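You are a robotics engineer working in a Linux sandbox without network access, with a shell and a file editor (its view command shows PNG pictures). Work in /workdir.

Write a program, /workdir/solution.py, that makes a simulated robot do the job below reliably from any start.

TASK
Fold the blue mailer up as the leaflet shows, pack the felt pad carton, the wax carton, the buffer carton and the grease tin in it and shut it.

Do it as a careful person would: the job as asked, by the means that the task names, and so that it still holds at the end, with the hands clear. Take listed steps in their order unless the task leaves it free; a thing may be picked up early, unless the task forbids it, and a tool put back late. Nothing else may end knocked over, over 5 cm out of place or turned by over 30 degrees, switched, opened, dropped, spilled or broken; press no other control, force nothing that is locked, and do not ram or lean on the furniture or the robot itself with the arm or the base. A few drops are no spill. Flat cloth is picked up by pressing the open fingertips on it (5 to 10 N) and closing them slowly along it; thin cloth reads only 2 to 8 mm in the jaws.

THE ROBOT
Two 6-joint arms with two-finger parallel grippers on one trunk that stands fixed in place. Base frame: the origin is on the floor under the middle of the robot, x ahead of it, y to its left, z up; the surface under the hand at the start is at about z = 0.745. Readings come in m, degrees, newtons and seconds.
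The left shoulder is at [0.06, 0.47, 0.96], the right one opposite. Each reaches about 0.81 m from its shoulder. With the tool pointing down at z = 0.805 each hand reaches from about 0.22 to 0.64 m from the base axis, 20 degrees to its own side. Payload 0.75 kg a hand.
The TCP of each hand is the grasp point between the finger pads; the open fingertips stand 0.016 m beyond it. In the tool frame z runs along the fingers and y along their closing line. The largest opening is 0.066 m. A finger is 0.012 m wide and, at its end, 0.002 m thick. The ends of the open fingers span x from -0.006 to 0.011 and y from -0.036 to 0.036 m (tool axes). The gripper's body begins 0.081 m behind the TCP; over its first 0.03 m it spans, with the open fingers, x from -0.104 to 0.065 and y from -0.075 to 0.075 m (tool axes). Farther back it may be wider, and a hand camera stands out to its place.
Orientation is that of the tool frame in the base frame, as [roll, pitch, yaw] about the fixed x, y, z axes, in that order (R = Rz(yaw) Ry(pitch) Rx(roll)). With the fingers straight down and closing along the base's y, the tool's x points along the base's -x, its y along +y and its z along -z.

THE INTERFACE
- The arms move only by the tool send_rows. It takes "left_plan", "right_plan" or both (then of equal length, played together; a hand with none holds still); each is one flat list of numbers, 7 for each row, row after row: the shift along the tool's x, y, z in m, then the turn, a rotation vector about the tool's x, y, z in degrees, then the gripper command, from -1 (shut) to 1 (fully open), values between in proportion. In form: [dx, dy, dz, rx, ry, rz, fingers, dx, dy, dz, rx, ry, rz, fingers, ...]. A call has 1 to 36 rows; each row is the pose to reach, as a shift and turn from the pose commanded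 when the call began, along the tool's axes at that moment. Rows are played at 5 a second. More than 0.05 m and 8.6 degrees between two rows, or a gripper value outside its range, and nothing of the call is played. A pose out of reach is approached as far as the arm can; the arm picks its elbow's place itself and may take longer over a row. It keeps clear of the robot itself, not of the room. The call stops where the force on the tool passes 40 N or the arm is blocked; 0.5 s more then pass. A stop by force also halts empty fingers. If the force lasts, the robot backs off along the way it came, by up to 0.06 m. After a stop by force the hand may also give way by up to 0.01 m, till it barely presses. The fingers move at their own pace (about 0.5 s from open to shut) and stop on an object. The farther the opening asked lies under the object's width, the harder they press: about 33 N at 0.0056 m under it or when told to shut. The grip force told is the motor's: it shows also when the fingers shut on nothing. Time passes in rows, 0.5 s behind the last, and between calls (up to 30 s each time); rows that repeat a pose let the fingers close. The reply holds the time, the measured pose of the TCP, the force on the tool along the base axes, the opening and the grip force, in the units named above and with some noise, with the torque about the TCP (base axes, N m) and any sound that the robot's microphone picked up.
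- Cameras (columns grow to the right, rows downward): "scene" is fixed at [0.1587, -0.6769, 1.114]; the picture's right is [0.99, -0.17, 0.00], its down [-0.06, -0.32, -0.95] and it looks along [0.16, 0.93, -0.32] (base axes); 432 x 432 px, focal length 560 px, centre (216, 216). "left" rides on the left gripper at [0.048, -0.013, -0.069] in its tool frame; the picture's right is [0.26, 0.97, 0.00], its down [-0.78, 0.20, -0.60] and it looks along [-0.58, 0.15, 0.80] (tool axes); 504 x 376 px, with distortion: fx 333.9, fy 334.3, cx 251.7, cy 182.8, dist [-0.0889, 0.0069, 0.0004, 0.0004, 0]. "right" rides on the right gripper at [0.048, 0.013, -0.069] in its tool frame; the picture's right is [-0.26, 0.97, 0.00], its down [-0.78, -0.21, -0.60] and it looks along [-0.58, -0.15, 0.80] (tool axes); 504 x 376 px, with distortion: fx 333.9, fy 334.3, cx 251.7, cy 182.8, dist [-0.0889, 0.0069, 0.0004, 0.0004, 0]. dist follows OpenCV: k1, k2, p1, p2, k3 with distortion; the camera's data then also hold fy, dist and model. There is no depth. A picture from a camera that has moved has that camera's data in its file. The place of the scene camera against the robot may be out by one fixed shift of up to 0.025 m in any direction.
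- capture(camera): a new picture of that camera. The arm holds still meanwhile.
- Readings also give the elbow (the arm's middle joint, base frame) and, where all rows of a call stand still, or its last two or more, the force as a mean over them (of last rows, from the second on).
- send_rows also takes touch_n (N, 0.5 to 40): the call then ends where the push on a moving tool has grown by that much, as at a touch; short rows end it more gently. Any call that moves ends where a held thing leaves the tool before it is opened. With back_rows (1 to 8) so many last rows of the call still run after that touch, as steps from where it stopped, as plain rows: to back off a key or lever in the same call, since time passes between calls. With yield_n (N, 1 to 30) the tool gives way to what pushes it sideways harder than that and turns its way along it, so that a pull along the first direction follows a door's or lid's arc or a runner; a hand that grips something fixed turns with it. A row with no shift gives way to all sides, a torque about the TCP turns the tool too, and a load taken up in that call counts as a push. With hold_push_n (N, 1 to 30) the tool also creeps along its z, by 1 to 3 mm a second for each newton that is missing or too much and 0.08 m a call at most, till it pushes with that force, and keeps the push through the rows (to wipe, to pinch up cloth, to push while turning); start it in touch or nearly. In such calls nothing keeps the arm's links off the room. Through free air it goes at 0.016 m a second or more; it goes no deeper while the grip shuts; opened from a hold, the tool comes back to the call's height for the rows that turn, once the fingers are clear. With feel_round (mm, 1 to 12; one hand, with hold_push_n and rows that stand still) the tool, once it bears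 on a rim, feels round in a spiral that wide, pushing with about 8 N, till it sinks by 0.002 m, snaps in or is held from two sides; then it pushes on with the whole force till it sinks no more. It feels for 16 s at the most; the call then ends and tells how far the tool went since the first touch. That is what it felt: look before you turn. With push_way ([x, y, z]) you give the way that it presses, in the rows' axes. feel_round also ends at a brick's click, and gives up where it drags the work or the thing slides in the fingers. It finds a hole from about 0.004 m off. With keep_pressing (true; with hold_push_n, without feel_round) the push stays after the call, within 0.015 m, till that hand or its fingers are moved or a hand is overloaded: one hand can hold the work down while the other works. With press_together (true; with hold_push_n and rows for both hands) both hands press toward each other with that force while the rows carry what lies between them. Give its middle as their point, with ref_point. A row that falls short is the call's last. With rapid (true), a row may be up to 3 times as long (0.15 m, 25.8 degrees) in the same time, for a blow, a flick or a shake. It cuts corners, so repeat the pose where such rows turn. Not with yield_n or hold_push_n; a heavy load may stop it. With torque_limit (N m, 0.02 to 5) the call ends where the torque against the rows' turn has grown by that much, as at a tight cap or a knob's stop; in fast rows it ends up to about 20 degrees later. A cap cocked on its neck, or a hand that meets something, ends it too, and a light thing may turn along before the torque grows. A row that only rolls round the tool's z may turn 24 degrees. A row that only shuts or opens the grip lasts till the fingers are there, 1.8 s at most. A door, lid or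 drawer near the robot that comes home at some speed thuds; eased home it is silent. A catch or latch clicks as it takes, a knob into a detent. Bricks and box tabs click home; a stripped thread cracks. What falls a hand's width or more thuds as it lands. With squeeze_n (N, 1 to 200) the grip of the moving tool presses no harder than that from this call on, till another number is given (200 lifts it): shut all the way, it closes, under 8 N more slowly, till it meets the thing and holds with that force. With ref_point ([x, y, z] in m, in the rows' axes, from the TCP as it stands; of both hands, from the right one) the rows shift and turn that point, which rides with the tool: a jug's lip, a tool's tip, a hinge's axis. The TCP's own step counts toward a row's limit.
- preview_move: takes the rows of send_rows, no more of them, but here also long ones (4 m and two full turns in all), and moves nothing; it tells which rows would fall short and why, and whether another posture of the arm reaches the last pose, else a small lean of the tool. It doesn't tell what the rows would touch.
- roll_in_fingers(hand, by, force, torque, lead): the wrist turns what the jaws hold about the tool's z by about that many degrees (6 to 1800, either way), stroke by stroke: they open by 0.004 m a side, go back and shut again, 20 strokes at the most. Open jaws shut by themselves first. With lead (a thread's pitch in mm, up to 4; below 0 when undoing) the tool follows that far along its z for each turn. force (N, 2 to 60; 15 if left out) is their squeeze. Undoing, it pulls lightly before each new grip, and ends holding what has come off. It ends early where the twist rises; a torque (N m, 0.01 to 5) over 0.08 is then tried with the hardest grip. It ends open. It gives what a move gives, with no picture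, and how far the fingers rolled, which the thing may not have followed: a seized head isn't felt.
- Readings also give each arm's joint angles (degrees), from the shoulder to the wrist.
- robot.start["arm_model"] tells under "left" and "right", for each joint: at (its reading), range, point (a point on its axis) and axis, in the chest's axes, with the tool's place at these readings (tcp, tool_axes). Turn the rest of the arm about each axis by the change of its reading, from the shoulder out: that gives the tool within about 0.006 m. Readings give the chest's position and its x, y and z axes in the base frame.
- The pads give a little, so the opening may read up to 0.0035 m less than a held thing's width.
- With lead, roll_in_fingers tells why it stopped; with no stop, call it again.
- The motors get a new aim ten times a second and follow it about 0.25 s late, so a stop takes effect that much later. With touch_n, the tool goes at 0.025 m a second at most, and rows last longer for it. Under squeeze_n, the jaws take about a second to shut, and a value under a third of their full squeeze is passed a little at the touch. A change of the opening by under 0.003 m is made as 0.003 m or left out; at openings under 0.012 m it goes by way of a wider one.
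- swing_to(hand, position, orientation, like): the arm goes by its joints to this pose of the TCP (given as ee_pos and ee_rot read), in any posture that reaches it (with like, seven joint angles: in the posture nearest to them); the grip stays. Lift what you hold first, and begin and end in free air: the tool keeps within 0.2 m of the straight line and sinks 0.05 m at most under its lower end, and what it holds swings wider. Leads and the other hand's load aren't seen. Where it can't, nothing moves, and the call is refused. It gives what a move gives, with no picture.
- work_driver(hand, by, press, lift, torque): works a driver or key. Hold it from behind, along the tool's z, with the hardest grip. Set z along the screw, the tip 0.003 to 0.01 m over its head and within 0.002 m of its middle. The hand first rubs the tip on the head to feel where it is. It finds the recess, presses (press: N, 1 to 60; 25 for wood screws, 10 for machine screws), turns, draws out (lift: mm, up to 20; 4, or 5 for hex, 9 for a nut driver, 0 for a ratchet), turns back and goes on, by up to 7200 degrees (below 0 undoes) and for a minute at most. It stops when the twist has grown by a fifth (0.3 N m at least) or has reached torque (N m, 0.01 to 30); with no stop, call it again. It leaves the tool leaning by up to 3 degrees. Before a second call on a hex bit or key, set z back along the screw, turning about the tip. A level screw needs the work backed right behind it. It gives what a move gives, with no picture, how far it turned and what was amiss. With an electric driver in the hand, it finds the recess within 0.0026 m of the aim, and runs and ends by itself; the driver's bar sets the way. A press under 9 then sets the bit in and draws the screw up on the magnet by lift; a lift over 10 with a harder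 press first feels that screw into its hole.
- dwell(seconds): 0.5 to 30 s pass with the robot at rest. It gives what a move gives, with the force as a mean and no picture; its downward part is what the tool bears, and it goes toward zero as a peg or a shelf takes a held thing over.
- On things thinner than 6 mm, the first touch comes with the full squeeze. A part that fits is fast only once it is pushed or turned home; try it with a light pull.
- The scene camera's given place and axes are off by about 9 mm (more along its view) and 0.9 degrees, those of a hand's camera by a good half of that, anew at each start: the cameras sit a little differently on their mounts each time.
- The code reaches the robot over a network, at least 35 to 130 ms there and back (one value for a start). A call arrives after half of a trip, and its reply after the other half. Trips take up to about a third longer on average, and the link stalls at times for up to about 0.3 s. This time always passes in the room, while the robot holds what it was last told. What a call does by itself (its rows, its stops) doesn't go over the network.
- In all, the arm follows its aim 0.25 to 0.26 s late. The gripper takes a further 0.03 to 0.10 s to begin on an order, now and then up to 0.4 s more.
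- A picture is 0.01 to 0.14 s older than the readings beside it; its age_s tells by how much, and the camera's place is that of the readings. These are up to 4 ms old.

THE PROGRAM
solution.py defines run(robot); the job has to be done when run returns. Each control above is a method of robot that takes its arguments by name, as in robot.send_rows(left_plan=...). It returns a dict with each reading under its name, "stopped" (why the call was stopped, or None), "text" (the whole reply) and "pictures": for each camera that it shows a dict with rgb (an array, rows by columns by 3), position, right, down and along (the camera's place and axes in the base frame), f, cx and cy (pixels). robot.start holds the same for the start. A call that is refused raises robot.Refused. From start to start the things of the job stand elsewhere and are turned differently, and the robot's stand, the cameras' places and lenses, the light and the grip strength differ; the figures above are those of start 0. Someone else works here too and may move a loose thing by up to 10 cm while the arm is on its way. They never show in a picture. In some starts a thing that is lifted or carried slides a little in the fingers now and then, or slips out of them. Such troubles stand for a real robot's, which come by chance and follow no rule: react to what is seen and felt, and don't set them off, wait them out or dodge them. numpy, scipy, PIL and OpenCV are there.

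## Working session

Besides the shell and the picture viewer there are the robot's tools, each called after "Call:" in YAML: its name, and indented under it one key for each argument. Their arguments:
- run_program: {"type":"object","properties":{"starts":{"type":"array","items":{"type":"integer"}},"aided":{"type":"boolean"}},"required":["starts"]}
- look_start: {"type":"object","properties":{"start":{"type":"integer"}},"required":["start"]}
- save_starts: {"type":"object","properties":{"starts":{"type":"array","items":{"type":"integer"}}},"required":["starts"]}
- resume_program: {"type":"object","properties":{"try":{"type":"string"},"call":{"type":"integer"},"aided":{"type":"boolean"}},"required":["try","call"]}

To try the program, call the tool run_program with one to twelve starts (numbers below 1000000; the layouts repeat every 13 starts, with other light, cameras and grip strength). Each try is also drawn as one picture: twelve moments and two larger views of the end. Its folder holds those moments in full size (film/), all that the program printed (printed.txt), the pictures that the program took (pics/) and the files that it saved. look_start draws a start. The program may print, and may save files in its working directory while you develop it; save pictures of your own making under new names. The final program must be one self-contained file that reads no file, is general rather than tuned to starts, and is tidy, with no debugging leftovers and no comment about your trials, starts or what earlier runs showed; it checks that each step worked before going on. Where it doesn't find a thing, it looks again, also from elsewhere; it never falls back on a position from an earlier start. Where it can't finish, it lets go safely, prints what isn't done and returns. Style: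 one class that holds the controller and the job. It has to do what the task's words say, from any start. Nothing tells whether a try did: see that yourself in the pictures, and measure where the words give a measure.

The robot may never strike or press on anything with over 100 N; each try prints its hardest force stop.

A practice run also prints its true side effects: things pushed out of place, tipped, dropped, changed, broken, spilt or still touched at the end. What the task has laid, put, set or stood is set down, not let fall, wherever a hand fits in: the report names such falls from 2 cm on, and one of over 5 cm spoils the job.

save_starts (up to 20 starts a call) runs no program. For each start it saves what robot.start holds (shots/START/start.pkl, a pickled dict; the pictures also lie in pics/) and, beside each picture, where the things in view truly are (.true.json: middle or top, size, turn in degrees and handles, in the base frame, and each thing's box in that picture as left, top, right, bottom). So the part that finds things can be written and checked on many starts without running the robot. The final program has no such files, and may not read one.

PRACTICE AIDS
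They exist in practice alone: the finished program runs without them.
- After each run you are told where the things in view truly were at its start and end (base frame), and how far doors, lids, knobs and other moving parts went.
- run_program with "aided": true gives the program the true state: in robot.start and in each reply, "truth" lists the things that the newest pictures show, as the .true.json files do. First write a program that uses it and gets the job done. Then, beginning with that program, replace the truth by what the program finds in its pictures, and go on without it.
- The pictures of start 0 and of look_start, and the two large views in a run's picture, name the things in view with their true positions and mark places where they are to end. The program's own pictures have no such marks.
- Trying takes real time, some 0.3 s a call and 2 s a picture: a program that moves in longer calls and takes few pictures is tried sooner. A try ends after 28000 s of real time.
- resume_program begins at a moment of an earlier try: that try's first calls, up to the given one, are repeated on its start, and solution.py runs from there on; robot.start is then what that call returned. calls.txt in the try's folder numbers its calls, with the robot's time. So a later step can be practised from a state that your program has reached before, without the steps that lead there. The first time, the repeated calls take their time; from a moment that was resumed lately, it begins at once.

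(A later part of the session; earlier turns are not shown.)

```bash
cd /workdir; cat s/40_plan.py s/50_job.py
```

```text
    # ---- planning ----

    def stage(self, point, turns, opening=0.0, finger=0, push=None, force=(0, 0, 0), touch=(), angles=None, back=0,
              facing=0.35):
        """One stop on a hand's way: the tool poses to choose from that put a fingertip at a point.

        All is in the mailer's frame. finger is 0 for the middle, or a direction for the finger lying that way.
        With push, the tip's face that looks that way comes to the point. back draws the hand back along its fingers.
        """
        turns = np.reshape(turns, (-1, 3, 3))
        tips, cost = turns @ [2, 0, 16 + back], 0
        if np.any(finger):
            tips = tips + turns[..., 1] * np.sign(turns[..., 1] @ finger)[:, None] * (opening / 2 + 1)
        if push is not None:
            depth = np.abs(push @ turns[..., :2]) @ [6, 1 if np.any(finger) else opening / 2 + 2]
            tips = tips + depth[:, None] * push
            cost = (np.maximum(facing - turns[..., 2] @ push, 0) / 0.07) ** 2
        heading = self.about(2, self.place[2])
        return dict(position=self.to_base(point - tips), axes=heading @ turns, opening=opening,
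                    force=heading @ force, touch=touch, angles=angles, cost=cost)

    def choose(self, hand, stages, onward=False):
        """The cheapest run of tool poses through the stages: clear of things, off the joints' ends, smooth."""
        before, total, trail = self.joints[hand][None], np.zeros(1), []
        for stage in stages:
            joints = self.joints_for(hand, stage["position"], stage["axes"])
            margin = np.minimum(joints - JOINT_RANGE[0] - [0, 0, 0, 0, 6, 0], JOINT_RANGE[1] - joints).min(1)
            kept = np.flatnonzero(margin > 3)
            if not len(kept):
                raise RuntimeError(f"the {hand} arm cannot reach there")
            joints = joints[kept]
            fingers, body, touched = self.room(hand, joints, stage["opening"],
                                               self.surroundings(hand, stage["angles"], stage["touch"]))
            cost = sum((np.maximum(wanted - gap, 0) / scale) ** 2 for gap, wanted, scale in (
                (fingers, 8, 3), (body, 20, 5), (touched, 0, 2), (margin[kept], 15, 5)))
            cost = cost + np.broadcast_to(stage["cost"], len(margin))[kept]
            steps = joints[:, None] - before[None]
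            steps = (steps ** 2).sum(-1)
            steps = total + (steps / 200 + (steps / 1200) ** 3 if trail or onward else np.sqrt(steps) / 100)
            total, before = cost + steps.min(1), joints
            trail.append((kept, steps.argmin(1), np.minimum(fingers + 5, body)))
        index, way, gaps = total.argmin(), [], []
        for stage, (kept, parents, gap) in zip(stages[::-1], trail[::-1]):
            way.insert(0, (stage["position"][kept[index]], stage["axes"][kept[index]], stage["opening"], stage["force"]))
            gaps.insert(0, gap[index])
            index = parents[index]
        self.note(hand, way, gaps, total.min())
        return way

    def travel(self, hand, target):
        """Takes the hand through free air to a pose, round whatever stands in the way."""
        position, axes, opening = target[:3]
        ends = np.array([self.joints[hand], self.joints_for(hand, position, axes)])
        clouds = self.surroundings(hand)

        def gap(joints):
            fingers, body, _ = self.room(hand, joints, max(opening, self.opening[hand]), clouds)
            tips, tools = self.pose_of(hand, joints)
            height = tips[:, 2] + 16 * tools[:, 2, 2] - opening / 2 * np.abs(tools[:, 2, 1]) - TABLE
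            return np.minimum(np.minimum(fingers, body), height)

        def line(a, b):
            return np.linspace(a, b, int(np.abs((b - a) * [2, 2, 1.5, 1, 1, 0.7]).max() / 4) + 2)

        shares = self.random.uniform(-0.1, 1.1, (300, 1))
        nodes = ends[0] + shares * (ends[1] - ends[0]) + self.random.normal(size=(300, 6)) * [15, 15, 15, 20, 20, 30]
        tips, tools = self.pose_of(hand, ends)
        backed = [self.joints_for(hand, tips - out * tools[..., 2] + [0, 0, up], tools)
                  for out, up in ((40, 0), (0, 40), (60, 60), (120, 0), (0, 140))]
        nodes = np.vstack([*backed, nodes - [0, 15, 0, 0, 0, 0]])
        nodes = nodes[((nodes > JOINT_RANGE[0] + [5, 5, 5, 5, 15, 5]) & (nodes < JOINT_RANGE[1] - 5)).all(1)]
        nodes = np.vstack([ends, nodes[gap(nodes) > 25]])
        lengths = np.linalg.norm((nodes[:, None] - nodes[None]) * [2, 2, 1.5, 1, 1, 0.7], axis=-1) + 5
        allowed, checked = np.minimum(np.r_[gap(ends) - 2, np.full(len(nodes) - 2, 20)], 20), set()
        while True:
            parents = dijkstra(lengths, False, 1, return_predecessors=True)[1]
            route = [0]
            while route[-1] != 1:
                route.append(parents[route[-1]])
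            legs = [leg for leg in zip(route, route[1:]) if leg not in checked]
            if not legs or len(checked) > 400:
                break
            for a, b in legs:
                joints = line(nodes[a], nodes[b])
                steps = np.arange(len(joints))
                short = np.minimum(np.minimum(allowed[a] + steps, allowed[b] + steps[::-1]), 20) - gap(joints)
                lengths[a, b] = lengths[b, a] = lengths[a, b] + 100 * max(short.max(), 0)
                checked.add((a, b))
        joints = np.vstack([line(nodes[a], nodes[b])[1:] for a, b in zip(route, route[1:])])
        self.play(hand, [(row, opening, np.zeros(3)) for row in joints[::-1][::2][::-1]])

    def leaning(self, toward, spread=90, tilts=(0, 61)):
        """The tool turns whose fingers lean within a range of tilts and near a heading."""
        fingers = self.turns[:, :, 2]
        tilt = np.degrees(np.arccos(np.clip(-fingers[:, 2], -1, 1)))
        aside = (np.degrees(np.arctan2(fingers[:, 1], fingers[:, 0])) - toward + 180) % 360 - 180
        return self.turns[(tilt >= tilts[0] - 0.1) & (tilt <= tilts[1] + 0.1) & ((np.abs(aside) <= spread) | (tilt < 1))]

    def forking(self, toward, tilts, sways=(0,), twists=(0,)):
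        """The tool turns whose closing line runs toward a heading, tilted along it and swayed about it."""
        return np.array([self.about(2, toward + twist) @ self.about(1, -tilt) @ self.about(0, sway) @ self.lean(0, 0, roll)
                         for twist in twists for tilt in tilts for sway in sways for roll in (90, -90)])

    def note(self, *what):
        pass

    # ---- holding and folding ----

    def hold(self, hand, spots, turns, press=18, opening=OPEN / 2, angles=None):
        """Pins the blank to the table with one hand, at whichever of the spots suits it best."""
        points = np.repeat([[u, v, CARD] for u, v in spots], len(turns), 0)
        turns = np.tile(turns, (len(spots), 1, 1))
        way = self.choose(hand, [self.stage(points + [0, 0, up], turns, opening, [0, 0, -1.0], back=back, angles=angles)
                                 for up, back in ((30, 50), (8, 0), (0, 0))])
        self.travel(hand, way[0])
        self.follow(hand, way[1:2], pace=20, rest=1)
        self.follow(hand, [(*way[2][:3], np.array([0, 0, -press]))], pace=5, rest=2)

    def clamp(self, hand, press=16):
        """Grips the front wall from above and presses it down, which holds the mailer and keeps that wall upright."""
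        turns = self.forking(0, [0], range(-50, 51, 10))
        turns = turns[SIDE[hand] * turns[:, 1, 2] < -0.3]
        points = np.repeat([[-63, SIDE[hand] * v, 48] for v in (30, 40)], len(turns), 0)
        turns = np.tile(turns, (2, 1, 1))
        way = self.choose(hand, [self.stage(points, turns, 44, back=back, touch=["front wall"]) for back in (60, 0)])
        self.travel(hand, way[0])
        self.follow(hand, way[1:], rest=1)
        self.grip(hand, 0, 3)
        self.nudge(hand, force=(0, 0, -press), rest=2)
        self.angles["front wall"] = 90

    def drag(self, hand, place):
        """Slides the mailer, which the hand holds, to another place."""
        position, axes = self.pose_of(hand, self.joints[hand])
        point, press, targets = self.to_mailer(position), self.force[hand], []
        for share in np.linspace(0, 1, 6)[1:]:
            between = self.place + share * (np.array(place) - self.place)
            targets.append((self.to_base(point, between), self.about(2, between[2] - self.place[2]) @ axes,
                            self.opening[hand], np.zeros(3)))
        self.nudge(hand, force=(0, 0, 0), rest=0)
        self.follow(hand, targets, pace=15, rest=2)
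        self.place = np.array(place, float)
        self.nudge(hand, force=press, rest=2)

    def release(self, hand, back=60, up=40):
        """Lifts a hand off and draws it back along its fingers."""
        position, axes = self.pose_of(hand, self.joints[hand])
        self.follow(hand, [(position + [0, 0, 8], axes, self.opening[hand], np.zeros(3)),
                           (position + [0, 0, up] - back * axes[:, 2], axes, self.opening[hand], np.zeros(3))], 25, 0)

    def park(self, hand):
        """Takes a hand out of the other's way."""
        stage = self.stage(np.array([-40, SIDE[hand] * 270, 200.0]), self.leaning(-60 * SIDE[hand], 60, (0, 30)), self.opening[hand])
        self.travel(hand, self.choose(hand, [stage])[0])

    def fold_ear(self, hand, side, end):
        """Sweeps an ear in, far past square, so that it stays near square when it springs back."""
        name, sign = f"{side} {end} ear", SIDE[side]
        spot = (93.5 if end == "back" else -93.5, sign * 143)
        start = self.angles[name]
        turns = self.leaning(-90 * sign, 100, (15, 61))
        point, push = self.underside(name, *spot, {name: start - 25})
        stages = [self.stage(point, turns, push=push, back=back, facing=-0.3) for back in (45, 0)]
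        for angle in np.linspace(start, 155, 11):
            point, push = self.underside(name, *spot, {name: angle})
            stages.append(self.stage(point, turns, push=push, force=push * max(angle, 0) / 50, touch=[name],
                                     angles={name: angle}, facing=np.interp(angle, [0, 120], [0, 0.35])))
        way = self.choose(hand, stages)
        self.travel(hand, way[0])
        self.follow(hand, way[1:])
        self.follow(hand, [(*stop[:3], np.zeros(3)) for stop in way[::-1]], pace=20, rest=0)
        self.angles[name] = 80

    def push_panel(self, hand, name, spot, start, end, turns, force=0.0, at=None):
        """Pushes a panel with the shut fingers from one angle to another, and comes back the same way."""
        stages = []
        for angle in np.linspace(start, end, int(abs(end - start) / 15) + 2):
            point, push = self.underside(at or name, *spot, {name: angle})
            if not stages:
                stages.append(self.stage(point, turns, push=push, back=40, facing=0))
            stages.append(self.stage(point, turns, push=push, force=push * force * (angle - start) / (end - start),
                                     touch=[at or name], angles={name: max(angle, self.angles[name])}, facing=0.1))
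        way = self.choose(hand, stages)
        self.travel(hand, way[0])
        self.follow(hand, way[1:])
        self.follow(hand, [(*stop[:3], np.zeros(3)) for stop in way[::-1]], pace=20, rest=0)

    def chain(self, side, outer, top=0, inner=0):
        return {f"{side} outer wall": outer, f"{side} wall top": top, f"{side} inner wall": inner}

    def lift_side(self, side):
        """The holding hand raises the mailer to let a finger under one side, which is then bent up as a whole."""
        hand, sign, name = side, SIDE[side], f"{side} inner wall"
        inward, turns = np.array([0, -sign, 0.0]), self.forking(-90 * sign, [30, 37], range(-30, 31, 10))
        stages = [self.stage([-30, sign * v, 14], turns, OPEN, -inward) for v in (262, 226)]
        for lift, reach in ((12, 224), (22, 222), (34, 220), (46, 218), (58, 216), (70, 215), (82, 215)):
            angles = self.chain(side, lift)
            point, push = self.underside(name, -30, sign * reach, angles)
            stages.append(self.stage(point - push * max(48 - lift, 0) / 4, turns, OPEN, -inward, None, 2 * push,
                                     list(angles), angles))
        way = self.choose(hand, stages)
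        self.travel(hand, way[0])
        holder = self.other(hand)
        far = 105 if self.angles[f"{holder} outer wall"] > 80 else 238
        by = sign * np.degrees(34 / (far + 238))
        self.nudge(holder, force=(0, 0, 0), rest=0)
        self.rock(holder, by, 0, (0, -sign * far, 0))
        self.follow(hand, way[1:3])
        self.show(hand, 'under')
        self.rock(holder, -by, 0, (0, -sign * far, 0))
        self.nudge(holder, force=(0, 0, -16))
        self.show(hand, 'down')
        self.follow(hand, way[3:])
        self.show(hand, 'up')
        self.follow(hand, [(*way[-3][:3], np.zeros(3))], pace=20, rest=0)
        self.nudge(hand, -70 * inward, pace=20, rest=0)
        self.angles.update(self.chain(side, 40))

    def roll_side(self, side):
        """Stands a side up, creases its wall top, and rolls the inner wall down between the fingers."""
        hand, sign, name = side, SIDE[side], f"{side} inner wall"
        inward, toward = np.array([0, -sign, 0.0]), -90 * sign
        touch = [*self.chain(side, 0), f"{side} front ear", f"{side} back ear"]
        turns = self.forking(toward, [30, 37, 45], range(-30, 31, 10), range(-20, 21, 10))
        stages = []
        for outer, top, reach, opening, force in (
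                (14, 0, 255, 0, 0), (18, 0, 228, 0, 0), (30, 0, 224, 0, 1), (44, 0, 220, 0, 1), (58, 0, 210, 10, 1),
                (70, 0, 198, 24, 2), (80, 0, 191, 36, 2), (90, 0, 190, 36, 4), (91, 15, 190, 36, 10),
                (91, 35, 190, 36, 12), (91, 55, 190, 36, 12), (91, 75, 190, 36, 13), (91, 95, 190, 36, 14)):
            angles = self.chain(side, outer, top)
            point, push = self.underside(name, -20, sign * reach, angles)
            stages.append(self.stage(point, turns if outer < 70 else self.forking(toward, [37, 45], range(-30, 31, 10)),
                                     opening, inward, push if outer > 50 else None, force * push, touch,
                                     self.chain(side, max(outer, 60), top), facing=-1))
        for tilt, opening, height, inner in ((40, 62, 20, 15), (30, 58, 16, 25), (20, 50, 15, 38), (10, 40, 15, 50),
                                             (2, 32, 15, 60), (-4, 26, 15, 66)):
            stages.append(self.stage(np.array([10, 0, height]) - 105.5 * inward, self.forking(toward, [tilt], range(-30, 31, 10)),
                                     opening, -inward, None, (0, 0, -3), touch, self.chain(side, 90, 88, inner)))
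        way = self.choose(hand, stages)
        self.travel(hand, way[0])
        self.follow(hand, way[1:8])
        self.nudge(self.other(hand), force=-6 * inward + [0, 0, -20], rest=0)
        self.follow(hand, way[8:13], pace=4)
        self.nudge(self.other(hand), force=(0, 0, -12), rest=0)
        self.follow(hand, way[13:], pace=8)
        self.grip(hand, 0, 3)

    def click_side(self, side):
        """Rolls the pinch outward, which lifts the tabs over the base, and back, which sinks them in their slots."""
        self.play(side, [(self.read_joints(side), 0, np.array([0, 0, -4.0]))])
        for by, press in ((6, 4), (6, 4), (-7, 12), (-5, 14), (-4, 18), (4, 4)):
            self.rock(side, -SIDE[side] * by, press)
            self.show(side, 'rock%d' % by)
            if "click" in self.last["text"]:
                return True
        return False

    def rock(self, hand, by, press, pivot=None):
        """Rolls the hand about the mailer's u axis, round a pivot or round its own fingertips."""
        position, axes = self.pose_of(hand, self.joints[hand])
        heading = self.about(2, self.place[2])
        turn = heading @ self.about(0, by) @ heading.T
        pivot = position + axes @ [2, 0, 16] if pivot is None else self.to_base(pivot)
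        self.follow(hand, [(pivot + turn @ (position - pivot), turn @ axes, 0, np.array([0, 0, -press]))], rest=2)

    def clamp_ear(self, hand):
        """Grips a back ear and presses it down, which holds the mailer and keeps the back wall upright."""
        name, sign = f"{hand} back ear", SIDE[hand]
        turns = self.forking(-90 * sign, [0, 10, 20], range(-50, 51, 10), [-10, 0, 10])
        start, end = (self.underside(name, 100, sign * 146, angles)[0] for angles in ({}, {"back wall": 91}))
        way = self.choose(hand, [self.stage(start, turns, 36, back=back, touch=[name, f"{hand} front ear"]) for back in (50, 0)])
        self.travel(hand, way[0])
        self.follow(hand, way[1:])
        self.grip(hand, 0, 3)
        self.nudge(hand, end - start, force=(-3, 0, -16), pace=4, rest=2)
```

```bash
cd /workdir; cat dev/devx.py; cat dev/mk2.sh; cat dev/e36.py; cat dev/dry2.py; cat dev/sheet.py; cat dev/p.sh; ls runs | tail -5
```

```text
import pickle,time,sys,copy,base64,zlib
KEEP=('offset','shift','bias','slack','force','opening','sent','joints','place','angles','obstacles')
ABBR={'front wall':'fw','back wall':'bw','lid':'lid','flap':'flap','base':'base'}
for sd in HANDS:
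    for k,v in {'back ear':'be','front ear':'fe','wing':'w','outer wall':'ow','wall top':'wt','inner wall':'iw'}.items(): ABBR[sd+' '+k]=sd[0]+v
FULL={v:k for k,v in ABBR.items()}
def tname(n): return 'base' if n=='blue mailer' else n[12:].replace('lid wing','wing').replace('tuck ','') if n.startswith('blue mailer') else None
CEN={'base':(0,0),'back wall':(94.1,0),'front wall':(-93.9,0),'lid':(186.5,0),'flap':(275.5,0)}
for sd,sg in SIDE.items():
    for k,v in {'back ear':(92.6,127.6),'front ear':(-92.6,127.6),'wing':(187,116.3),'outer wall':(0,135.9),'wall top':(0,171.7),'inner wall':(0,207.1)}.items(): CEN[sd+' '+k]=(v[0],sg*v[1])
class Dev(MailerPacker):
    def __init__(s,robot):
        super().__init__(robot); s.caps=[]; s.seen={}; s.fake=type(robot).__name__=='Fake'; np.set_printoptions(suppress=True,linewidth=200)
        s.states={}; s.trace=False
        if STATE: s.__dict__.update(pickle.loads(zlib.decompress(base64.b64decode(STATE)))); s.keep()
        if STATE and s.fake:
            robot.c={h:[s.sent[h][0]/1000,s.sent[h][1]] for h in HANDS}; robot.g={h:s.opening[h]/33-1 for h in HANDS}; s.last=robot.rep()
    def keep(s): s.states[s.last['time_s']]=copy.deepcopy({k:getattr(s,k) for k in KEEP if hasattr(s,k)})
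    def play(s,*a,**k):
        try: super().play(*a,**k)
        finally: s.keep()
    def follow(s,h,targets,pace=12,rest=1):
        if not s.trace or len(targets)<3: return super().follow(h,targets,pace,rest)
        for i in range(0,len(targets),s.trace):
            super().follow(h,targets[i:i+s.trace],pace,rest if i+s.trace>=len(targets) else 0); s.show(h,min(i+s.trace,len(targets)))
    def cal4(s):
        s.offset={'left':np.array([0.68,0.65,-0.65,-3.04,1.9,-1.74]),'right':np.array([2.5,1.68,-1.55,-7.36,0.78,-2.97])}; s.shift['left']=np.array([3.4,-3.3,0])
    def at(s,x,y,hd,**A): s.place=np.array([x,y,hd],float); s.angles.update({FULL[k]:v for k,v in A.items()})
    def rehome(s,dz=8):
        for h in HANDS:
            p,R=s.pose_of(h,s.read_joints(h)); q=s.joints_for(h,p+[0,0,dz],R); p,R=s.aim(h,q,np.zeros(3))
            s.opening[h]=min(66,s.last[h+'_width']*1000)
            s.last=s.robot.swing_to(hand=h,position=(p/1000).tolist(),orientation=Rotation.from_matrix(R).as_euler('xyz',degrees=True).tolist(),like=np.insert(q,2,0).tolist()); s.sent[h]=(p,R); s.joints[h]=q
    def cap(s,c,tag=''):
        r=s.robot.capture(camera=c); s.caps.append(dict(cam=c,tag=tag,pic=r['pictures'][c],truth=r.get('truth'),read={k:v for k,v in s.last.items() if k not in('pictures','truth','arm_model')},place=s.place.copy(),angles=dict(s.angles))); s.last={**s.last,'truth':r.get('truth')}; s.keep(); return r
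    def sync(s,pose=True):
        T={tname(t['name']):t for t in s.last.get('truth') or []}; T={k:t for k,t in T.items() if k in PANELS}
        for k,t in T.items():
            if 'now' in t: s.angles[k]=t['now']
        def known(k): return k=='base' or (k in T and known(PANELS[k][0]))
        F=s.fold(s.angles); K=[k for k in T if known(k) and (k=='base' or T[k]['centre'][2]<.80)]
        if len(K)<3 or not pose: return
        A=np.array([F[k][0]@[*CEN[k],1.5]+F[k][1] for k in K])[:,:2]; B=np.array([T[k]['centre'][:2] for k in K])*1000; a=A-A.mean(0); b=B-B.mean(0)
        hd=np.degrees(np.arctan2((a[:,0]*b[:,1]-a[:,1]*b[:,0]).sum(),(a*b).sum())); s.place=np.array([*(B.mean(0)-s.about(2,hd)[:2,:2]@A.mean(0)),hd])
    def ang(s):
        o=''
        for t in s.last.get('truth') or []:
            k=tname(t['name'])
            if k=='base' and s.seen.get('M')!=(t['centre'],t['yaw'],t['tilt']): s.seen['M']=(t['centre'],t['yaw'],t['tilt']); o+=' M%d,%d,%g'%(t['centre'][0]*1000,t['centre'][1]*1000,t['yaw']+90)+(' t%g'%t['tilt'] if t['tilt'] else '')
            if k in ABBR and 'now' in t and abs(t['now']-s.seen.get(k,0))>1: s.seen[k]=t['now']; o+=' %s=%.0f'%(ABBR[k],t['now'])
        return o
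    def show(s,h,tag=''):
        if s.fake: return
        e=(s.pose_of(h,s.read_joints(h))[0]-s.pose_of(h,s.joints[h])[0])@s.about(2,s.place[2]); f=lambda v:','.join('%.0f'%x for x in v)
        print(*(['@%.1f'%s.last['time_s']] if isinstance(tag,str) else []),tag,h[0],f(s.fingertip(h)),'e',f(e),'F',f(np.array(s.last.get(h+'_mean force',s.last[h+'_force']))@s.about(2,s.place[2])),'w%.1f'%(s.last[h+'_width']*1000),s.ang(),*[l for l in s.last['text'].split('\n') if 'sound' in l.lower() or 'click' in l or 'heard' in l])
    def choose(s,hand,stages,onward=False):
        s.stg=stages; return super().choose(hand,stages,onward)
    def worst(s,hand,stop,stage):
        other=HANDS[hand=='left']; C={**s.obstacles,other:s.hand_cloud(*s.pose_of(other,s.joints[other]),s.opening[other])}
        for n,(R,t) in s.fold({**s.angles,**(stage['angles'] or {})}).items():
            p=s.panel_points[n]@R.T+t; C[ABBR[n]]=s.to_base(p[p[:,2]>6])
        o=[]
        for n,p in C.items():
            if len(p):
                l=(p-stop[0])@stop[1]; f,b=s.hand_distance(*l.T,stop[2]); o+=[(b.min(),n+':b%s'%np.round(l[b.argmin()]).astype(int))]+([] if FULL.get(n,n) in stage['touch'] else [(f.min()+5,n+':f')])
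        return ' '.join('%s %.0f'%(n,g) for g,n in sorted(o)[:2])
    def note(s,hand,way,gaps,cost):
        if not s.fake: return
        def d(R):
            R=s.about(2,-s.place[2])@R; az=np.degrees(np.arctan2(R[1,2],R[0,2])); t=np.degrees(np.arccos(min(1,-R[2,2]))); M=s.lean(az,t,0).T@R
            return '%.0f/%.0f/%.0f'%(az,t,-np.degrees(np.arctan2(M[1,0],M[0,0])))
        print(sys._getframe(3).f_code.co_name,hand[0],'cost %.0f'%cost,'gap',*['%.0f'%min(g,40) for g in gaps],'|',*[d(way[i][1]) for i in sorted({0,len(way)//3,2*len(way)//3,len(way)-1})],*([s.worst(hand,way[np.argmin(gaps)],s.stg[np.argmin(gaps)])] if min(gaps)<10 else []))
def run(robot):
    s=Dev(robot)
    try: exp(s)
    except RuntimeError as e:
        print('ERR',e); s.cap('scene'); print(s.ang())
        if s.fake: raise
    finally: pickle.dump(s.states,open('states.pkl','wb')); pickle.dump(s.caps,open('caps.pkl','wb')); pickle.dump([({}, {k:v for k,v in s.last.items() if k!='pictures'})],open('log.pkl','wb'))
def explain(s,hand,stage):
    J=s.joints_for(hand,stage['position'],stage['axes'])
    for i,q in enumerate(J):
        R=s.about(2,-s.place[2])@stage['axes'][i]
        print('f',np.round(R[:,2],2),'cam',np.round(R[:,0],2),'q',np.round(q),s.worst(hand,(stage['position'][i],stage['axes'][i],stage['opening']),stage))
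class Loose(Dev):
    """Plans only: hands jump to their targets."""
    def read_joints(s,h): return s.joints[h] if hasattr(s,'joints') and h in s.joints and hasattr(s,'log') else super().read_joints(h)
    def play(s,h,rows,rest=1,**k): s.joints[h],s.opening[h],s.force[h]=rows[-1]
    def follow(s,h,T,pace=12,rest=1):
        q=s.joints_for(h,*T[-1][:2])
        if np.isfinite(q).all(): s.joints[h]=q
        s.opening[h]=T[-1][2]
    def travel(s,h,t): s.follow(h,[t])
    def note(s,hand,way,gaps,cost):
        if s.loud: super().note(hand,way,gaps,cost)
        s.log.append((sys._getframe(2).f_code.co_name if sys._getframe(2).f_code.co_name!='choose' else sys._getframe(3).f_code.co_name,cost,min(gaps)))
    def score(s,f,loud=False):
        s.log=[]; s.loud=loud
        try: f()
        except RuntimeError as e: s.log.append(('X',999,-99))
        return ' '.join('%s:%.0f/%.0f'%(n[:4],c,g) for n,c,g in s.log if n!='park')
#!/bin/bash
# mk2.sh experiment.py [RUN [CALL]] -> solution.py (dev build, with the controller state of that moment inlined), then dry run
cd /workdir; cat s/[0-8]*.py dev/devx.py "$1" > solution.py
python3 - $2 $3 <<'P' >> solution.py
import sys,glob,pickle,base64,zlib,os
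st=''
if len(sys.argv)>1:
    d=glob.glob(f'/workdir/runs/{int(sys.argv[1]):03d}_*')[0]; L=[l.split() for l in open(d+'/calls.txt') if l.split()[0].isdigit()]
    c=sys.argv[2] if len(sys.argv)>2 else L[-1][0]; t=[float(l[1]) for l in L if l[0]==c][0]
    if os.path.exists(d+'/states.pkl'):
        S=pickle.load(open(d+'/states.pkl','rb')); k=max(x for x in S if x<=t+.06); st=base64.b64encode(zlib.compress(pickle.dumps(S[k]))).decode(); print('state at',k,'for',os.path.basename(d),'call',c,'time',t,file=sys.stderr)
print(f'STATE={st!r}')
P
python3 dev/dry2.py ${START:-4} $2
def exp(s):
    s.cap('scene'); s.sync(); print(s.ang()); h="right"
    if s.fake: s.angles["back wall"]=84
    s.lift_side(h); s.cap('right'); s.show(h,'lift'); s.sync()
    s.drag('left',(445,65,-20)); s.cap('scene'); s.sync(); s.show('left','drag')
    s.trace=2
    s.roll_side(h); s.cap('left')
    if s.click_side(h): return
    s.grip('left',44); s.release('left',50,10); s.cap('scene'); s.sync(); print(s.ang())
    s.clamp_ear('left'); s.cap('scene'); s.click_side(h)
import sys,pickle,runpy,os,glob,time; sys.path.insert(0,'/workdir/dev')
from kin import *
class Fake:
    class Refused(Exception): pass
    def __init__(s,n):
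        s.start=pickle.load(open(f'/workdir/shots/{n}/start.pkl','rb'))
        if len(sys.argv)>2: s.start.update(pickle.load(open(glob.glob(f'/workdir/runs/{int(sys.argv[2]):03d}_*/log.pkl')[0],'rb'))[-1][1])
        s.start['truth']=None; s.s=dict(s.start); s.c={h:[np.array(s.s[h+'_ee_pos']),RPY(s.s[h+'_ee_rot'])] for h in SH}; s.g={h:s.s[h+'_width']/.033-1 for h in SH}; s.rows=0
    def rep(s):
        for h in SH: s.s[h+'_ee_pos']=list(s.c[h][0]); s.s[h+'_ee_rot']=list(toRPY(s.c[h][1])); s.s[h+'_width']=(s.g[h]+1)*.033
        return dict(s.s,stopped=None,text='')
    def swing_to(s,hand,position,orientation,like=None): s.c[hand]=[np.array(position),RPY(orientation)]; return s.rep()
    def send_rows(s,left_plan=None,right_plan=None,**k):
        for h,pl in (('left',left_plan),('right',right_plan)):
            if pl is None: continue
            a=np.array(pl).reshape(-1,7); assert len(a)<=36 and np.isfinite(a).all(); b=np.vstack([np.zeros(7),a]); assert np.linalg.norm(np.diff(b[:,:3],axis=0),axis=1).max()<=.05
            r=Rot.from_rotvec(b[:,3:6],degrees=True); assert np.degrees((r[:-1].inv()*r[1:]).magnitude()).max()<8.6; assert abs(a[:,6]).max()<=1
            s.dv=max(getattr(s,'dv',0),np.linalg.norm(np.diff(b[:,3:6],axis=0),axis=1).max())
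            p,R=s.c[h]; s.c[h]=[p+R@a[-1,:3],R@Rot.from_rotvec(a[-1,3:6],degrees=True).as_matrix()]; s.g[h]=a[-1,6]; s.rows+=len(a)+2.5
        return s.rep()
    def capture(s,camera): return {'pictures':s.start['pictures'],'text':'','stopped':None}
    def dwell(s,seconds): return s.rep()
if __name__=='__main__':
    os.chdir('/tmp'); t=time.time(); f=Fake(int(sys.argv[1])); runpy.run_path('/workdir/solution.py')['run'](f)
    print('dry ok: robot %.0f s, cpu %.1f s, max rotvec step %.1f'%(f.rows/5,time.time()-t,getattr(f,'dv',0)))
import sys,pickle,cv2,numpy as np,glob
def sheet(run,sel=None,cols=3,scale=1.0,gamma=1.0,out='/tmp/a.png'):
    d=glob.glob(f'/workdir/runs/{int(run):03d}_*')[0]
    C=pickle.load(open(d+'/caps.pkl','rb'))
    idx=list(range(len(C))) if sel is None else sel
    ims=[]
    for i in idx:
        c=C[i]; im=c['pic']['rgb'][:,:,::-1]
        if c['cam']!='scene' and c['pic']['down'][2]>0: im=im[::-1,::-1]
        if c['cam']=='scene': im=cv2.resize(np.ascontiguousarray(im),(376,376),interpolation=cv2.INTER_AREA); im=np.pad(im,((0,0),(64,64),(0,0)))
        im=(255*(im/255.)**gamma).astype(np.uint8); im=cv2.resize(im,None,fx=scale,fy=scale,interpolation=cv2.INTER_CUBIC if scale>1 else cv2.INTER_AREA)
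        cv2.putText(im,f"{i} {c['cam'][0]} {c['tag']}",(3,14),0,0.5,(0,255,255),1); ims.append(im)
    while len(ims)%cols: ims.append(np.zeros_like(ims[0]))
    cv2.imwrite(out,np.vstack([np.hstack(ims[r:r+cols]) for r in range(0,len(ims),cols)]))
if __name__=='__main__':
    a=sys.argv
    sel=None if len(a)<3 or a[2]=='all' else list(eval(a[2]))
    sheet(a[1],sel,int(a[3]) if len(a)>3 else 3,float(a[4]) if len(a)>4 else 1,float(a[5]) if len(a)>5 else 1)
#!/bin/bash
# print head of the newest run's printed.txt (the part the tool cuts off)
f=$(ls -d /workdir/runs/* | tail -1)/printed.txt; head -c $(( $(stat -c %s $f) > 1900 ? $(stat -c %s $f) - 1900 : 0 )) $f | cut -c1-170
069_start4
070_start4
071_start4
072_start4
073_start4
```

```bash
cd /workdir; dev/mk2.sh dev/e36.py 71 184
```

```text
lift_side r cost 8 gap 40 40 40 40 40 40 40 40 40 | 90/37/90 90/37/90 90/37/90 90/37/90
roll_side r cost 82 gap 11 16 25 20 30 23 18 22 25 27 26 23 18 27 21 17 14 12 9 | 34/36/-59 51/52/-63 51/52/-63 -7/30/8 fw:f 11 fw:b[-31 -78 -70] 11

clamp_ear l cost 1 gap 35 18 | -53/28/47 -53/28/47
dry ok: robot 74 s, cpu 1.0 s, max rotvec step 7.8state at 342.4 for 071_start4 call 184 time 342.4
```

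Call:
resume_program:
  try: "071_start4"
  call: 184
  aided: true

```text
start 4: the program ran to its end; ended at 428 s after 58 calls; force stops 0; side effects: spares box left back ear is still touched; spares box right side is still touched; spares box right inner is still touched; picture: runs/074_start4/film.png
truly, at the start (base frame, m): blue mailer middle [0.386, 0.152, 0.746], turned -84.0 degrees; felt pad carton middle [0.424, -0.345, 0.763], turned -169.0 degrees; blue mailer inside top [0.389, 0.152, 0.748], turned -84.0 degrees; wax carton middle [0.411, -0.278, 0.763], turned -169.0 degrees; buffer carton middle [0.398, -0.213, 0.763], turned -169.0 degrees; grease tin middle [0.343, -0.153, 0.763], turned -169.0 degrees; blue mailer front wall middle [0.292, 0.143, 0.746], turned to 0.0 degrees (shut 90.0, open 0.0); blue mailer right front ear middle [0.306, 0.016, 0.746], turned to -0.0 degrees (shut 90.0, open 0.0); blue mailer right outer wall middle [0.399, 0.017, 0.746], turned to 0.0 degrees (shut 90.0, open 0.0); blue mailer right wall top middle [0.402, -0.019, 0.746], turned to 0.0 degrees (shut 90.0, open 0.0); blue mailer back wall middle [0.479, 0.161, 0.746], turned to -0.0 degrees (shut 90.0, open 0.0); spares board middle [0.405, -0.249, 0.749], turned -169.0 degrees; blue mailer right back ear middle [0.49, 0.034, 0.746], turned to 0.0 degrees (shut 90.0, open 0.0); blue mailer left front ear middle [0.281, 0.27, 0.746], turned to -0.0 degrees (shut 90.0, open 0.0); blue mailer right inner wall middle [0.406, -0.054, 0.746], turned to 0.0 degrees (shut 90.0, open 0.0); blue mailer left outer wall middle [0.372, 0.287, 0.746], turned to 0.0 degrees (shut 90.0, open 0.0)
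truly, at the end (base frame, m): blue mailer middle [0.445, 0.071, 0.747], turned -110.0 degrees; felt pad carton middle [0.424, -0.345, 0.763], turned -169.0 degrees; blue mailer inside top [0.449, 0.069, 0.748], turned -110.0 degrees; wax carton middle [0.411, -0.279, 0.763], turned -169.0 degrees; buffer carton middle [0.398, -0.214, 0.763], turned -169.0 degrees; grease tin middle [0.344, -0.153, 0.763], turned -169.0 degrees; blue mailer right outer wall middle [0.41, -0.026, 0.779], turned to 90.3 degrees (shut 90.0, open 0.0); blue mailer right inner wall middle [0.412, -0.02, 0.782], turned to 115.4 degrees (shut 90.0, open 0.0); blue mailer left back ear middle [0.511, 0.156, 0.777], turned to 84.5 degrees (shut 90.0, open 0.0); blue mailer right wall top middle [0.411, -0.023, 0.813], turned to 64.4 degrees (shut 90.0, open 0.0); blue mailer left front ear middle [0.447, 0.181, 0.778], turned to 80.4 degrees (shut 90.0, open 0.0); blue mailer left outer wall middle [0.491, 0.199, 0.747], turned to 0.2 degrees (shut 90.0, open 0.0); blue mailer left lid wing middle [0.55, 0.153, 0.872], turned to -31.1 degrees (shut 90.0, open 0.0); blue mailer left inner wall middle [0.515, 0.266, 0.748], turned to 0.7 degrees (shut 90.0, open 0.0); blue mailer front wall middle [0.386, 0.092, 0.779], turned to 88.6 degrees (shut 90.0, open 0.0); blue mailer back wall middle [0.502, 0.05, 0.779], turned to 91.3 degrees (shut 90.0, open 0.0)
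truly, parts that move: blue mailer front wall turns from 90 (shut) to 0 (open) degrees: 0 at the start, 0 to 149.3 on the way, 88.6 at the end; blue mailer right front ear turns from 90 (shut) to 0 (open) degrees: -0 at the start, -35 to 160.4 on the way, 89.9 at the end; blue mailer right outer wall turns from 90 (shut) to 0 (open) degrees: 0 at the start, 0 to 90.5 on the way, 90.3 at the end; blue mailer right wall top turns from 90 (shut) to 0 (open) degrees: 0 at the start, 0 to 69.6 on the way, 64.4 at the end; blue mailer back wall turns from 90 (shut) to 0 (open) degrees: -0 at the start, -0 to 148.5 on the way, 91.3 at the end; blue mailer right back ear turns from 90 (shut) to 0 (open) degrees: 0 at the start, -11.2 to 152 on the way, 89.9 at the end; blue mailer left front ear turns from 90 (shut) to 0 (open) degrees: -0 at the start, -35 to 158 on the way, 80.4 at the end; blue mailer right inner wall turns from 90 (shut) to 0 (open) degrees: 0 at the start, 0 to 120.3 on the way, 115.4 at the end
 M395,156,8 fw=88 lfe=80 lbe=77 bw=82 rfe=82 rbe=80 lw=-31
@352.9 under r -28,-198,40 e 2,-1,3 F -7,-4,0 w65.8  M394,159,9 t6 fw=85 row=2 low=4
@355.2 down r -29,-196,41 e 1,1,4 F -5,-3,2 w65.8  M394,159,9 riw=5 fw=89 rwt=5 row=10 low=1
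@359.2 up r -30,-92,134 e -0,1,2 F -10,-10,1 w65.7  riw=7 rwt=8 rw=1 rfe=88 row=76 rbe=86
@361.8 lift r -31,-208,112 e -1,-1,-5 F 10,5,-3 w65.7  riw=1 rwt=1 bw=79 row=34 rfe=84
@367.0 drag l -61,31,45 e -1,2,-3 F 0,-1,14 w2.3  M443,63,-20 rbe=80 row=32
2 r -21,-209,60 e -1,0,-0 F 0,-1,-5 w0.0  row=40 rfe=85
4 r -21,-168,85 e -1,-1,-1 F -1,-2,-2 w9.7  riw=2 rwt=3 row=57 rfe=87
6 r -20,-137,76 e -0,-1,2 F -0,-8,4 w36.4  M443,64,-20 riw=4 rwt=4 row=76 rfe=88 rbe=86
7 r -21,-120,76 e -1,1,2 F -1,-9,4 w36.4  row=86 rbe=89
2 r -27,-104,72 e -7,2,-1 F -0,-10,7 w36.6  M443,63,-20 rwt=26 rfe=90 riw=11 row=90 rbe=92
4 r -28,-94,56 e -8,1,-6 F -1,-7,13 w37.3  M443,63,-20 rwt=70 riw=21 rbe=100
5 r -28,-96,47 e -8,-2,-8 F -1,-3,13 w37.8  rfe=93 rwt=58 riw=72 rbe=94
2 r 6,-80,29 e -3,-0,-2 F -2,-9,4 w56.4  M444,64,-19 riw=68 row=87 rfe=89 rbe=89 fw=90
4 r 7,-84,18 e -3,1,-1 F -2,-8,4 w40.0  M445,64,-19 riw=88 row=88 rwt=59 bw=80
6 r 7,-92,13 e -3,-0,-1 F -3,-12,5 w25.2  M445,65,-19 riw=107 rwt=57 fw=89 bw=81
@401.4 rock6 r 10,-94,12 e -0,1,-1 F 3,13,2 w8.3  M447,68,-18 row=90 riw=120 rwt=59 rbe=90
@402.8 rock6 r 9,-95,12 e -1,1,-1 F 3,13,1 w9.3  M446,67,-19
@404.2 rock-7 r 7,-97,11 e -3,-1,-2 F -2,-11,14 w8.3  M445,66,-19 riw=117 rwt=62 bw=82
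@405.4 rock-5 r 7,-97,11 e -3,-2,-2 F -3,-13,16 w8.8  riw=116 rwt=64
@406.6 rock-4 r 6,-96,10 e -4,-1,-3 F -4,-20,21 w11.1  M446,68,-20
@407.8 rock4 r 7,-95,10 e -3,0,-2 F 0,9,4 w8.8  riw=119 rwt=61
 M447,69,-20
@421.3 rock6 r 4,-99,10 e -0,1,-1 F 3,12,1 w8.3  M446,70,-19 lbe=84
@422.7 rock6 r 4,-98,10 e -0,2,-1 F 4,17,-1 w9.3 
@424.0 rock-7 r 2,-100,9 e -2,0,-2 F -1,-7,12 w8.3  M445,70,-20 riw=114 rwt=66
@425.2 rock-5 r 2,-100,9 e -2,-0,-2 F -1,-8,14 w8.7 
@426.3 rock-4 r 1,-101,8 e -3,-1,-3 F -4,-16,19 w10.4  M445,71,-20
@427.5 rock4 r 2,-100,8 e -3,0,-3 F 2,14,1 w8.7  M445,71,-20 riw=115 rwt=64
```

```bash
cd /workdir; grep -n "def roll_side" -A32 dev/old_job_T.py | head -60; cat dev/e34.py
```

```text
def exp(s):
    s.cap('scene'); s.sync(); print(s.ang()); h='left'
    if s.fake: s.at(460,90,25)
    s.lift_side(h); s.cap('left'); s.show(h,'lift'); s.sync()
    s.trace=1
    s.roll_side(h); s.show(h,'rolled'); s.grip(h,0,5); s.show(h,'pinch'); s.cap('left'); s.cap('right')
```

```bash
cd /workdir; grep -n "def " dev/old_job_T.py dev/old_job_66.py dev/old_job_fork.py; sed -n '/def roll_side/,/^    def [a-z_]*(self.*XX/p' dev/old_job_66.py | head -50
```

```text
dev/old_job_T.py:3:    def hold(self, hand, spots, turns, press=18, opening=OPEN / 2, angles=None):
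dev/old_job_T.py:13:    def release(self, hand, back=60, up=40):
dev/old_job_T.py:19:    def fold_ear(self, hand, side, end):
dev/old_job_T.py:37:    def push_panel(self, hand, name, spot, start, end, turns, force=0.0, at=None):
dev/old_job_T.py:51:    def chain(self, side, outer, bend):
dev/old_job_T.py:54:    def lift_chain(self, side, press=5):
dev/old_job_T.py:81:    def curl_chain(self, side):
dev/old_job_T.py:100:    def stand_chain(self, side):
dev/old_job_T.py:120:    def lock_side(self, side):
dev/old_job_66.py:3:    def hold(self, hand, spots, turns, press=18, opening=OPEN / 2, angles=None):
dev/old_job_66.py:13:    def clamp(self, hand, press=16):
dev/old_job_66.py:25:    def drag(self, hand, place):
dev/old_job_66.py:38:    def release(self, hand, back=60, up=40):
dev/old_job_66.py:44:    def park(self, hand):
dev/old_job_66.py:49:    def fold_ear(self, hand, side, end):
dev/old_job_66.py:67:    def push_panel(self, hand, name, spot, start, end, turns, force=0.0, at=None):
dev/old_job_66.py:81:    def chain(self, side, outer, bend):
dev/old_job_66.py:84:    def lift_chain(self, side, press=5):
dev/old_job_66.py:111:    def curl_chain(self, side):
dev/old_job_66.py:130:    def stand_chain(self, side):
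dev/old_job_66.py:150:    def lock_side(self, side):
dev/old_job_66.py:173:    def roll_chain(self, side):
dev/old_job_66.py:192:    def fork_stage(self, side, tilt, opening, height, top, inner, press=0):
dev/old_job_66.py:199:    def pinch_stages(self, side):
dev/old_job_66.py:203:    def hold_ears(self, side):
dev/old_job_fork.py:3:    def hold(self, hand, spots, turns, press=18, opening=OPEN / 2, angles=None):
dev/old_job_fork.py:13:    def release(self, hand, back=60, up=40):
dev/old_job_fork.py:19:    def fold_ear(self, hand, side, end):
dev/old_job_fork.py:37:    def push_panel(self, hand, name, spot, start, end, turns, force=0.0, at=None):
dev/old_job_fork.py:51:    def chain(self, side, outer, bend):
dev/old_job_fork.py:54:    def lift_chain(self, side, press=5):
dev/old_job_fork.py:81:    def roll_chain(self, side):
dev/old_job_fork.py:100:    def fork_stage(self, side, tilt, opening, height, top, inner, press=0):
dev/old_job_fork.py:107:    def pinch_stages(self, side):
dev/old_job_fork.py:111:    def lock_side(self, side):
```

```bash
cd /workdir; sed -n '130,202p' dev/old_job_66.py
```

```text
    def stand_chain(self, side):
        """Stands the outer wall up with level fingers, whose sloping sides end bearing on its ridge."""
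        sign, name = SIDE[side], f"{side} inner wall"
        inward, stages = np.array([0, -sign, 0.0]), []
        touch = [*self.chain(side, 0, 0), f"{side} front ear", f"{side} back ear"]
        for outer, bend, tilt, force in ((14, 33, 60, 0), (28, 33, 66, 0), (43, 35, 72, 1), (58, 38, 78, 2),
                                         (74, 40, 83, 3), (90, 45, 86, 5), (91, 60, 86, 7), (91, 74, 86, 9)):
            angles = self.chain(side, outer, bend)
            point, push = self.underside(name, -6, sign * 190, angles)
            turns = np.array([self.lean(-90 * sign + twist, tilt, 180) for twist in (-10, 0, 10)])
            if not stages:
                stages.append(self.stage(point, turns, 64, push=push, back=30, facing=-1))
            stages.append(self.stage(point, turns, 64, push=push, force=push * force + inward * 2 * (bend > 50), touch=touch,
                                     angles=angles if outer > 28 else None, facing=-1))
        way = self.choose(side, stages)
        self.travel(side, way[0])
        self.follow(side, way[1:])
        self.nudge(side, force=5.5 * inward + [0, 0, -13], rest=2)
        self.angles.update(self.chain(side, 91, 74))

    def lock_side(self, side):
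        """The other hand rolls the inner wall down; then the ridge is pressed till the tabs click."""
        other, sign, name = self.other(side), SIDE[side], f"{side} inner wall"
        self.release(other, 20, 40)
        turns, stages = self.leaning(90 * sign, 40, (25, 50)), []
        for top, inner, force in ((25, 25, 0), (28, 45, 1), (32, 62, 2), (36, 76, 3), (40, 88, 3), (45, 100, 3), (50, 110, 4),
                                  (53, 119, 5), (56, 124, 7)):
            angles = {f"{side} wall top": top, name: inner}
            point, push = self.underside(name, -10, sign * 228, angles)
            stages.append(self.stage(point, turns, push=push, force=force * push, touch=[name], angles=angles, facing=0.2))
        way = self.choose(other, stages)
        self.travel(other, way[0])
        self.follow(other, way[1:], rest=2)
        self.show(other, 'pushed'); self.show(side, 'ridge')
        self.nudge(side, force=(0, -8 * sign, -15), rest=1)
        self.nudge(other, force=(0, 10 * sign, 0), rest=2)
        self.show(other, 'pushed')
        for press in (20, 25, 29):
            self.nudge(side, force=(0, -9 * sign, -press), rest=2)
            self.show(side, 'press')
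            if "click" in self.last["text"]:
                break

    def roll_chain(self, side):
        """Stands the outer wall up with one finger while the other rolls the inner wall down, then pinches both."""
        hand, sign, name = side, SIDE[side], f"{side} inner wall"
        inward, toward = np.array([0, -sign, 0.0]), -90 * sign
        touch = [*self.chain(side, 0, 0), f"{side} front ear", f"{side} back ear"]
        stages = []
        for outer, bend, opening in ((2, 26, 0), (6, 36, 0), (13, 46, 0), (22, 54, 10), (33, 62, 30),
                                     (45, 70, 50), (56, 80, OPEN), (72, 84, OPEN), (90, 90, OPEN)):
            angles = self.chain(side, outer, bend)
            point, push = self.underside(name, 0, sign * np.interp(bend, [8, 50], [238, 218]), angles)
            turns = self.forking(toward, [45], range(-30, 31, 10), range(-20, 21, 10) if outer < 50 else [0])
            if not stages:
                stages.append(self.stage(point - 15 * inward, turns, 0, inward, back=30))
            stages.append(self.stage(point, turns, opening, inward, None,
                                     push * bend / 40 + inward * max(outer - 56, 0) / 10, touch, angles))
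        way = self.choose(hand, stages + self.pinch_stages(side))
        self.travel(hand, way[0])
        self.follow(hand, way[1:], rest=3)

    def fork_stage(self, side, tilt, opening, height, top, inner, press=0):
        """A stop of the fork astride the double wall, with its outer fingertip on the outer wall."""
        inward = np.array([0, -SIDE[side], 0.0])
        angles = {f"{side} outer wall": 90, f"{side} wall top": top, f"{side} inner wall": inner}
        return self.stage(np.array([0, 0, height]) - 105.5 * inward, self.forking(-90 * SIDE[side], [tilt], range(-30, 31, 10)),
                          opening, -inward, None, [0, 0, -press], [*angles, f"{side} front ear", f"{side} back ear"], angles)

    def pinch_stages(self, side):
        return [self.fork_stage(side, *stop) for stop in ((38, 60, 22, 20, 85), (30, 51, 22, 20, 100), (22, 40, 24, 20, 118),
                (15, 30, 26, 22, 125), (8, 20, 28, 35, 124), (3, 12, 28, 50, 122), (0, 4, 28, 58, 122))]
```

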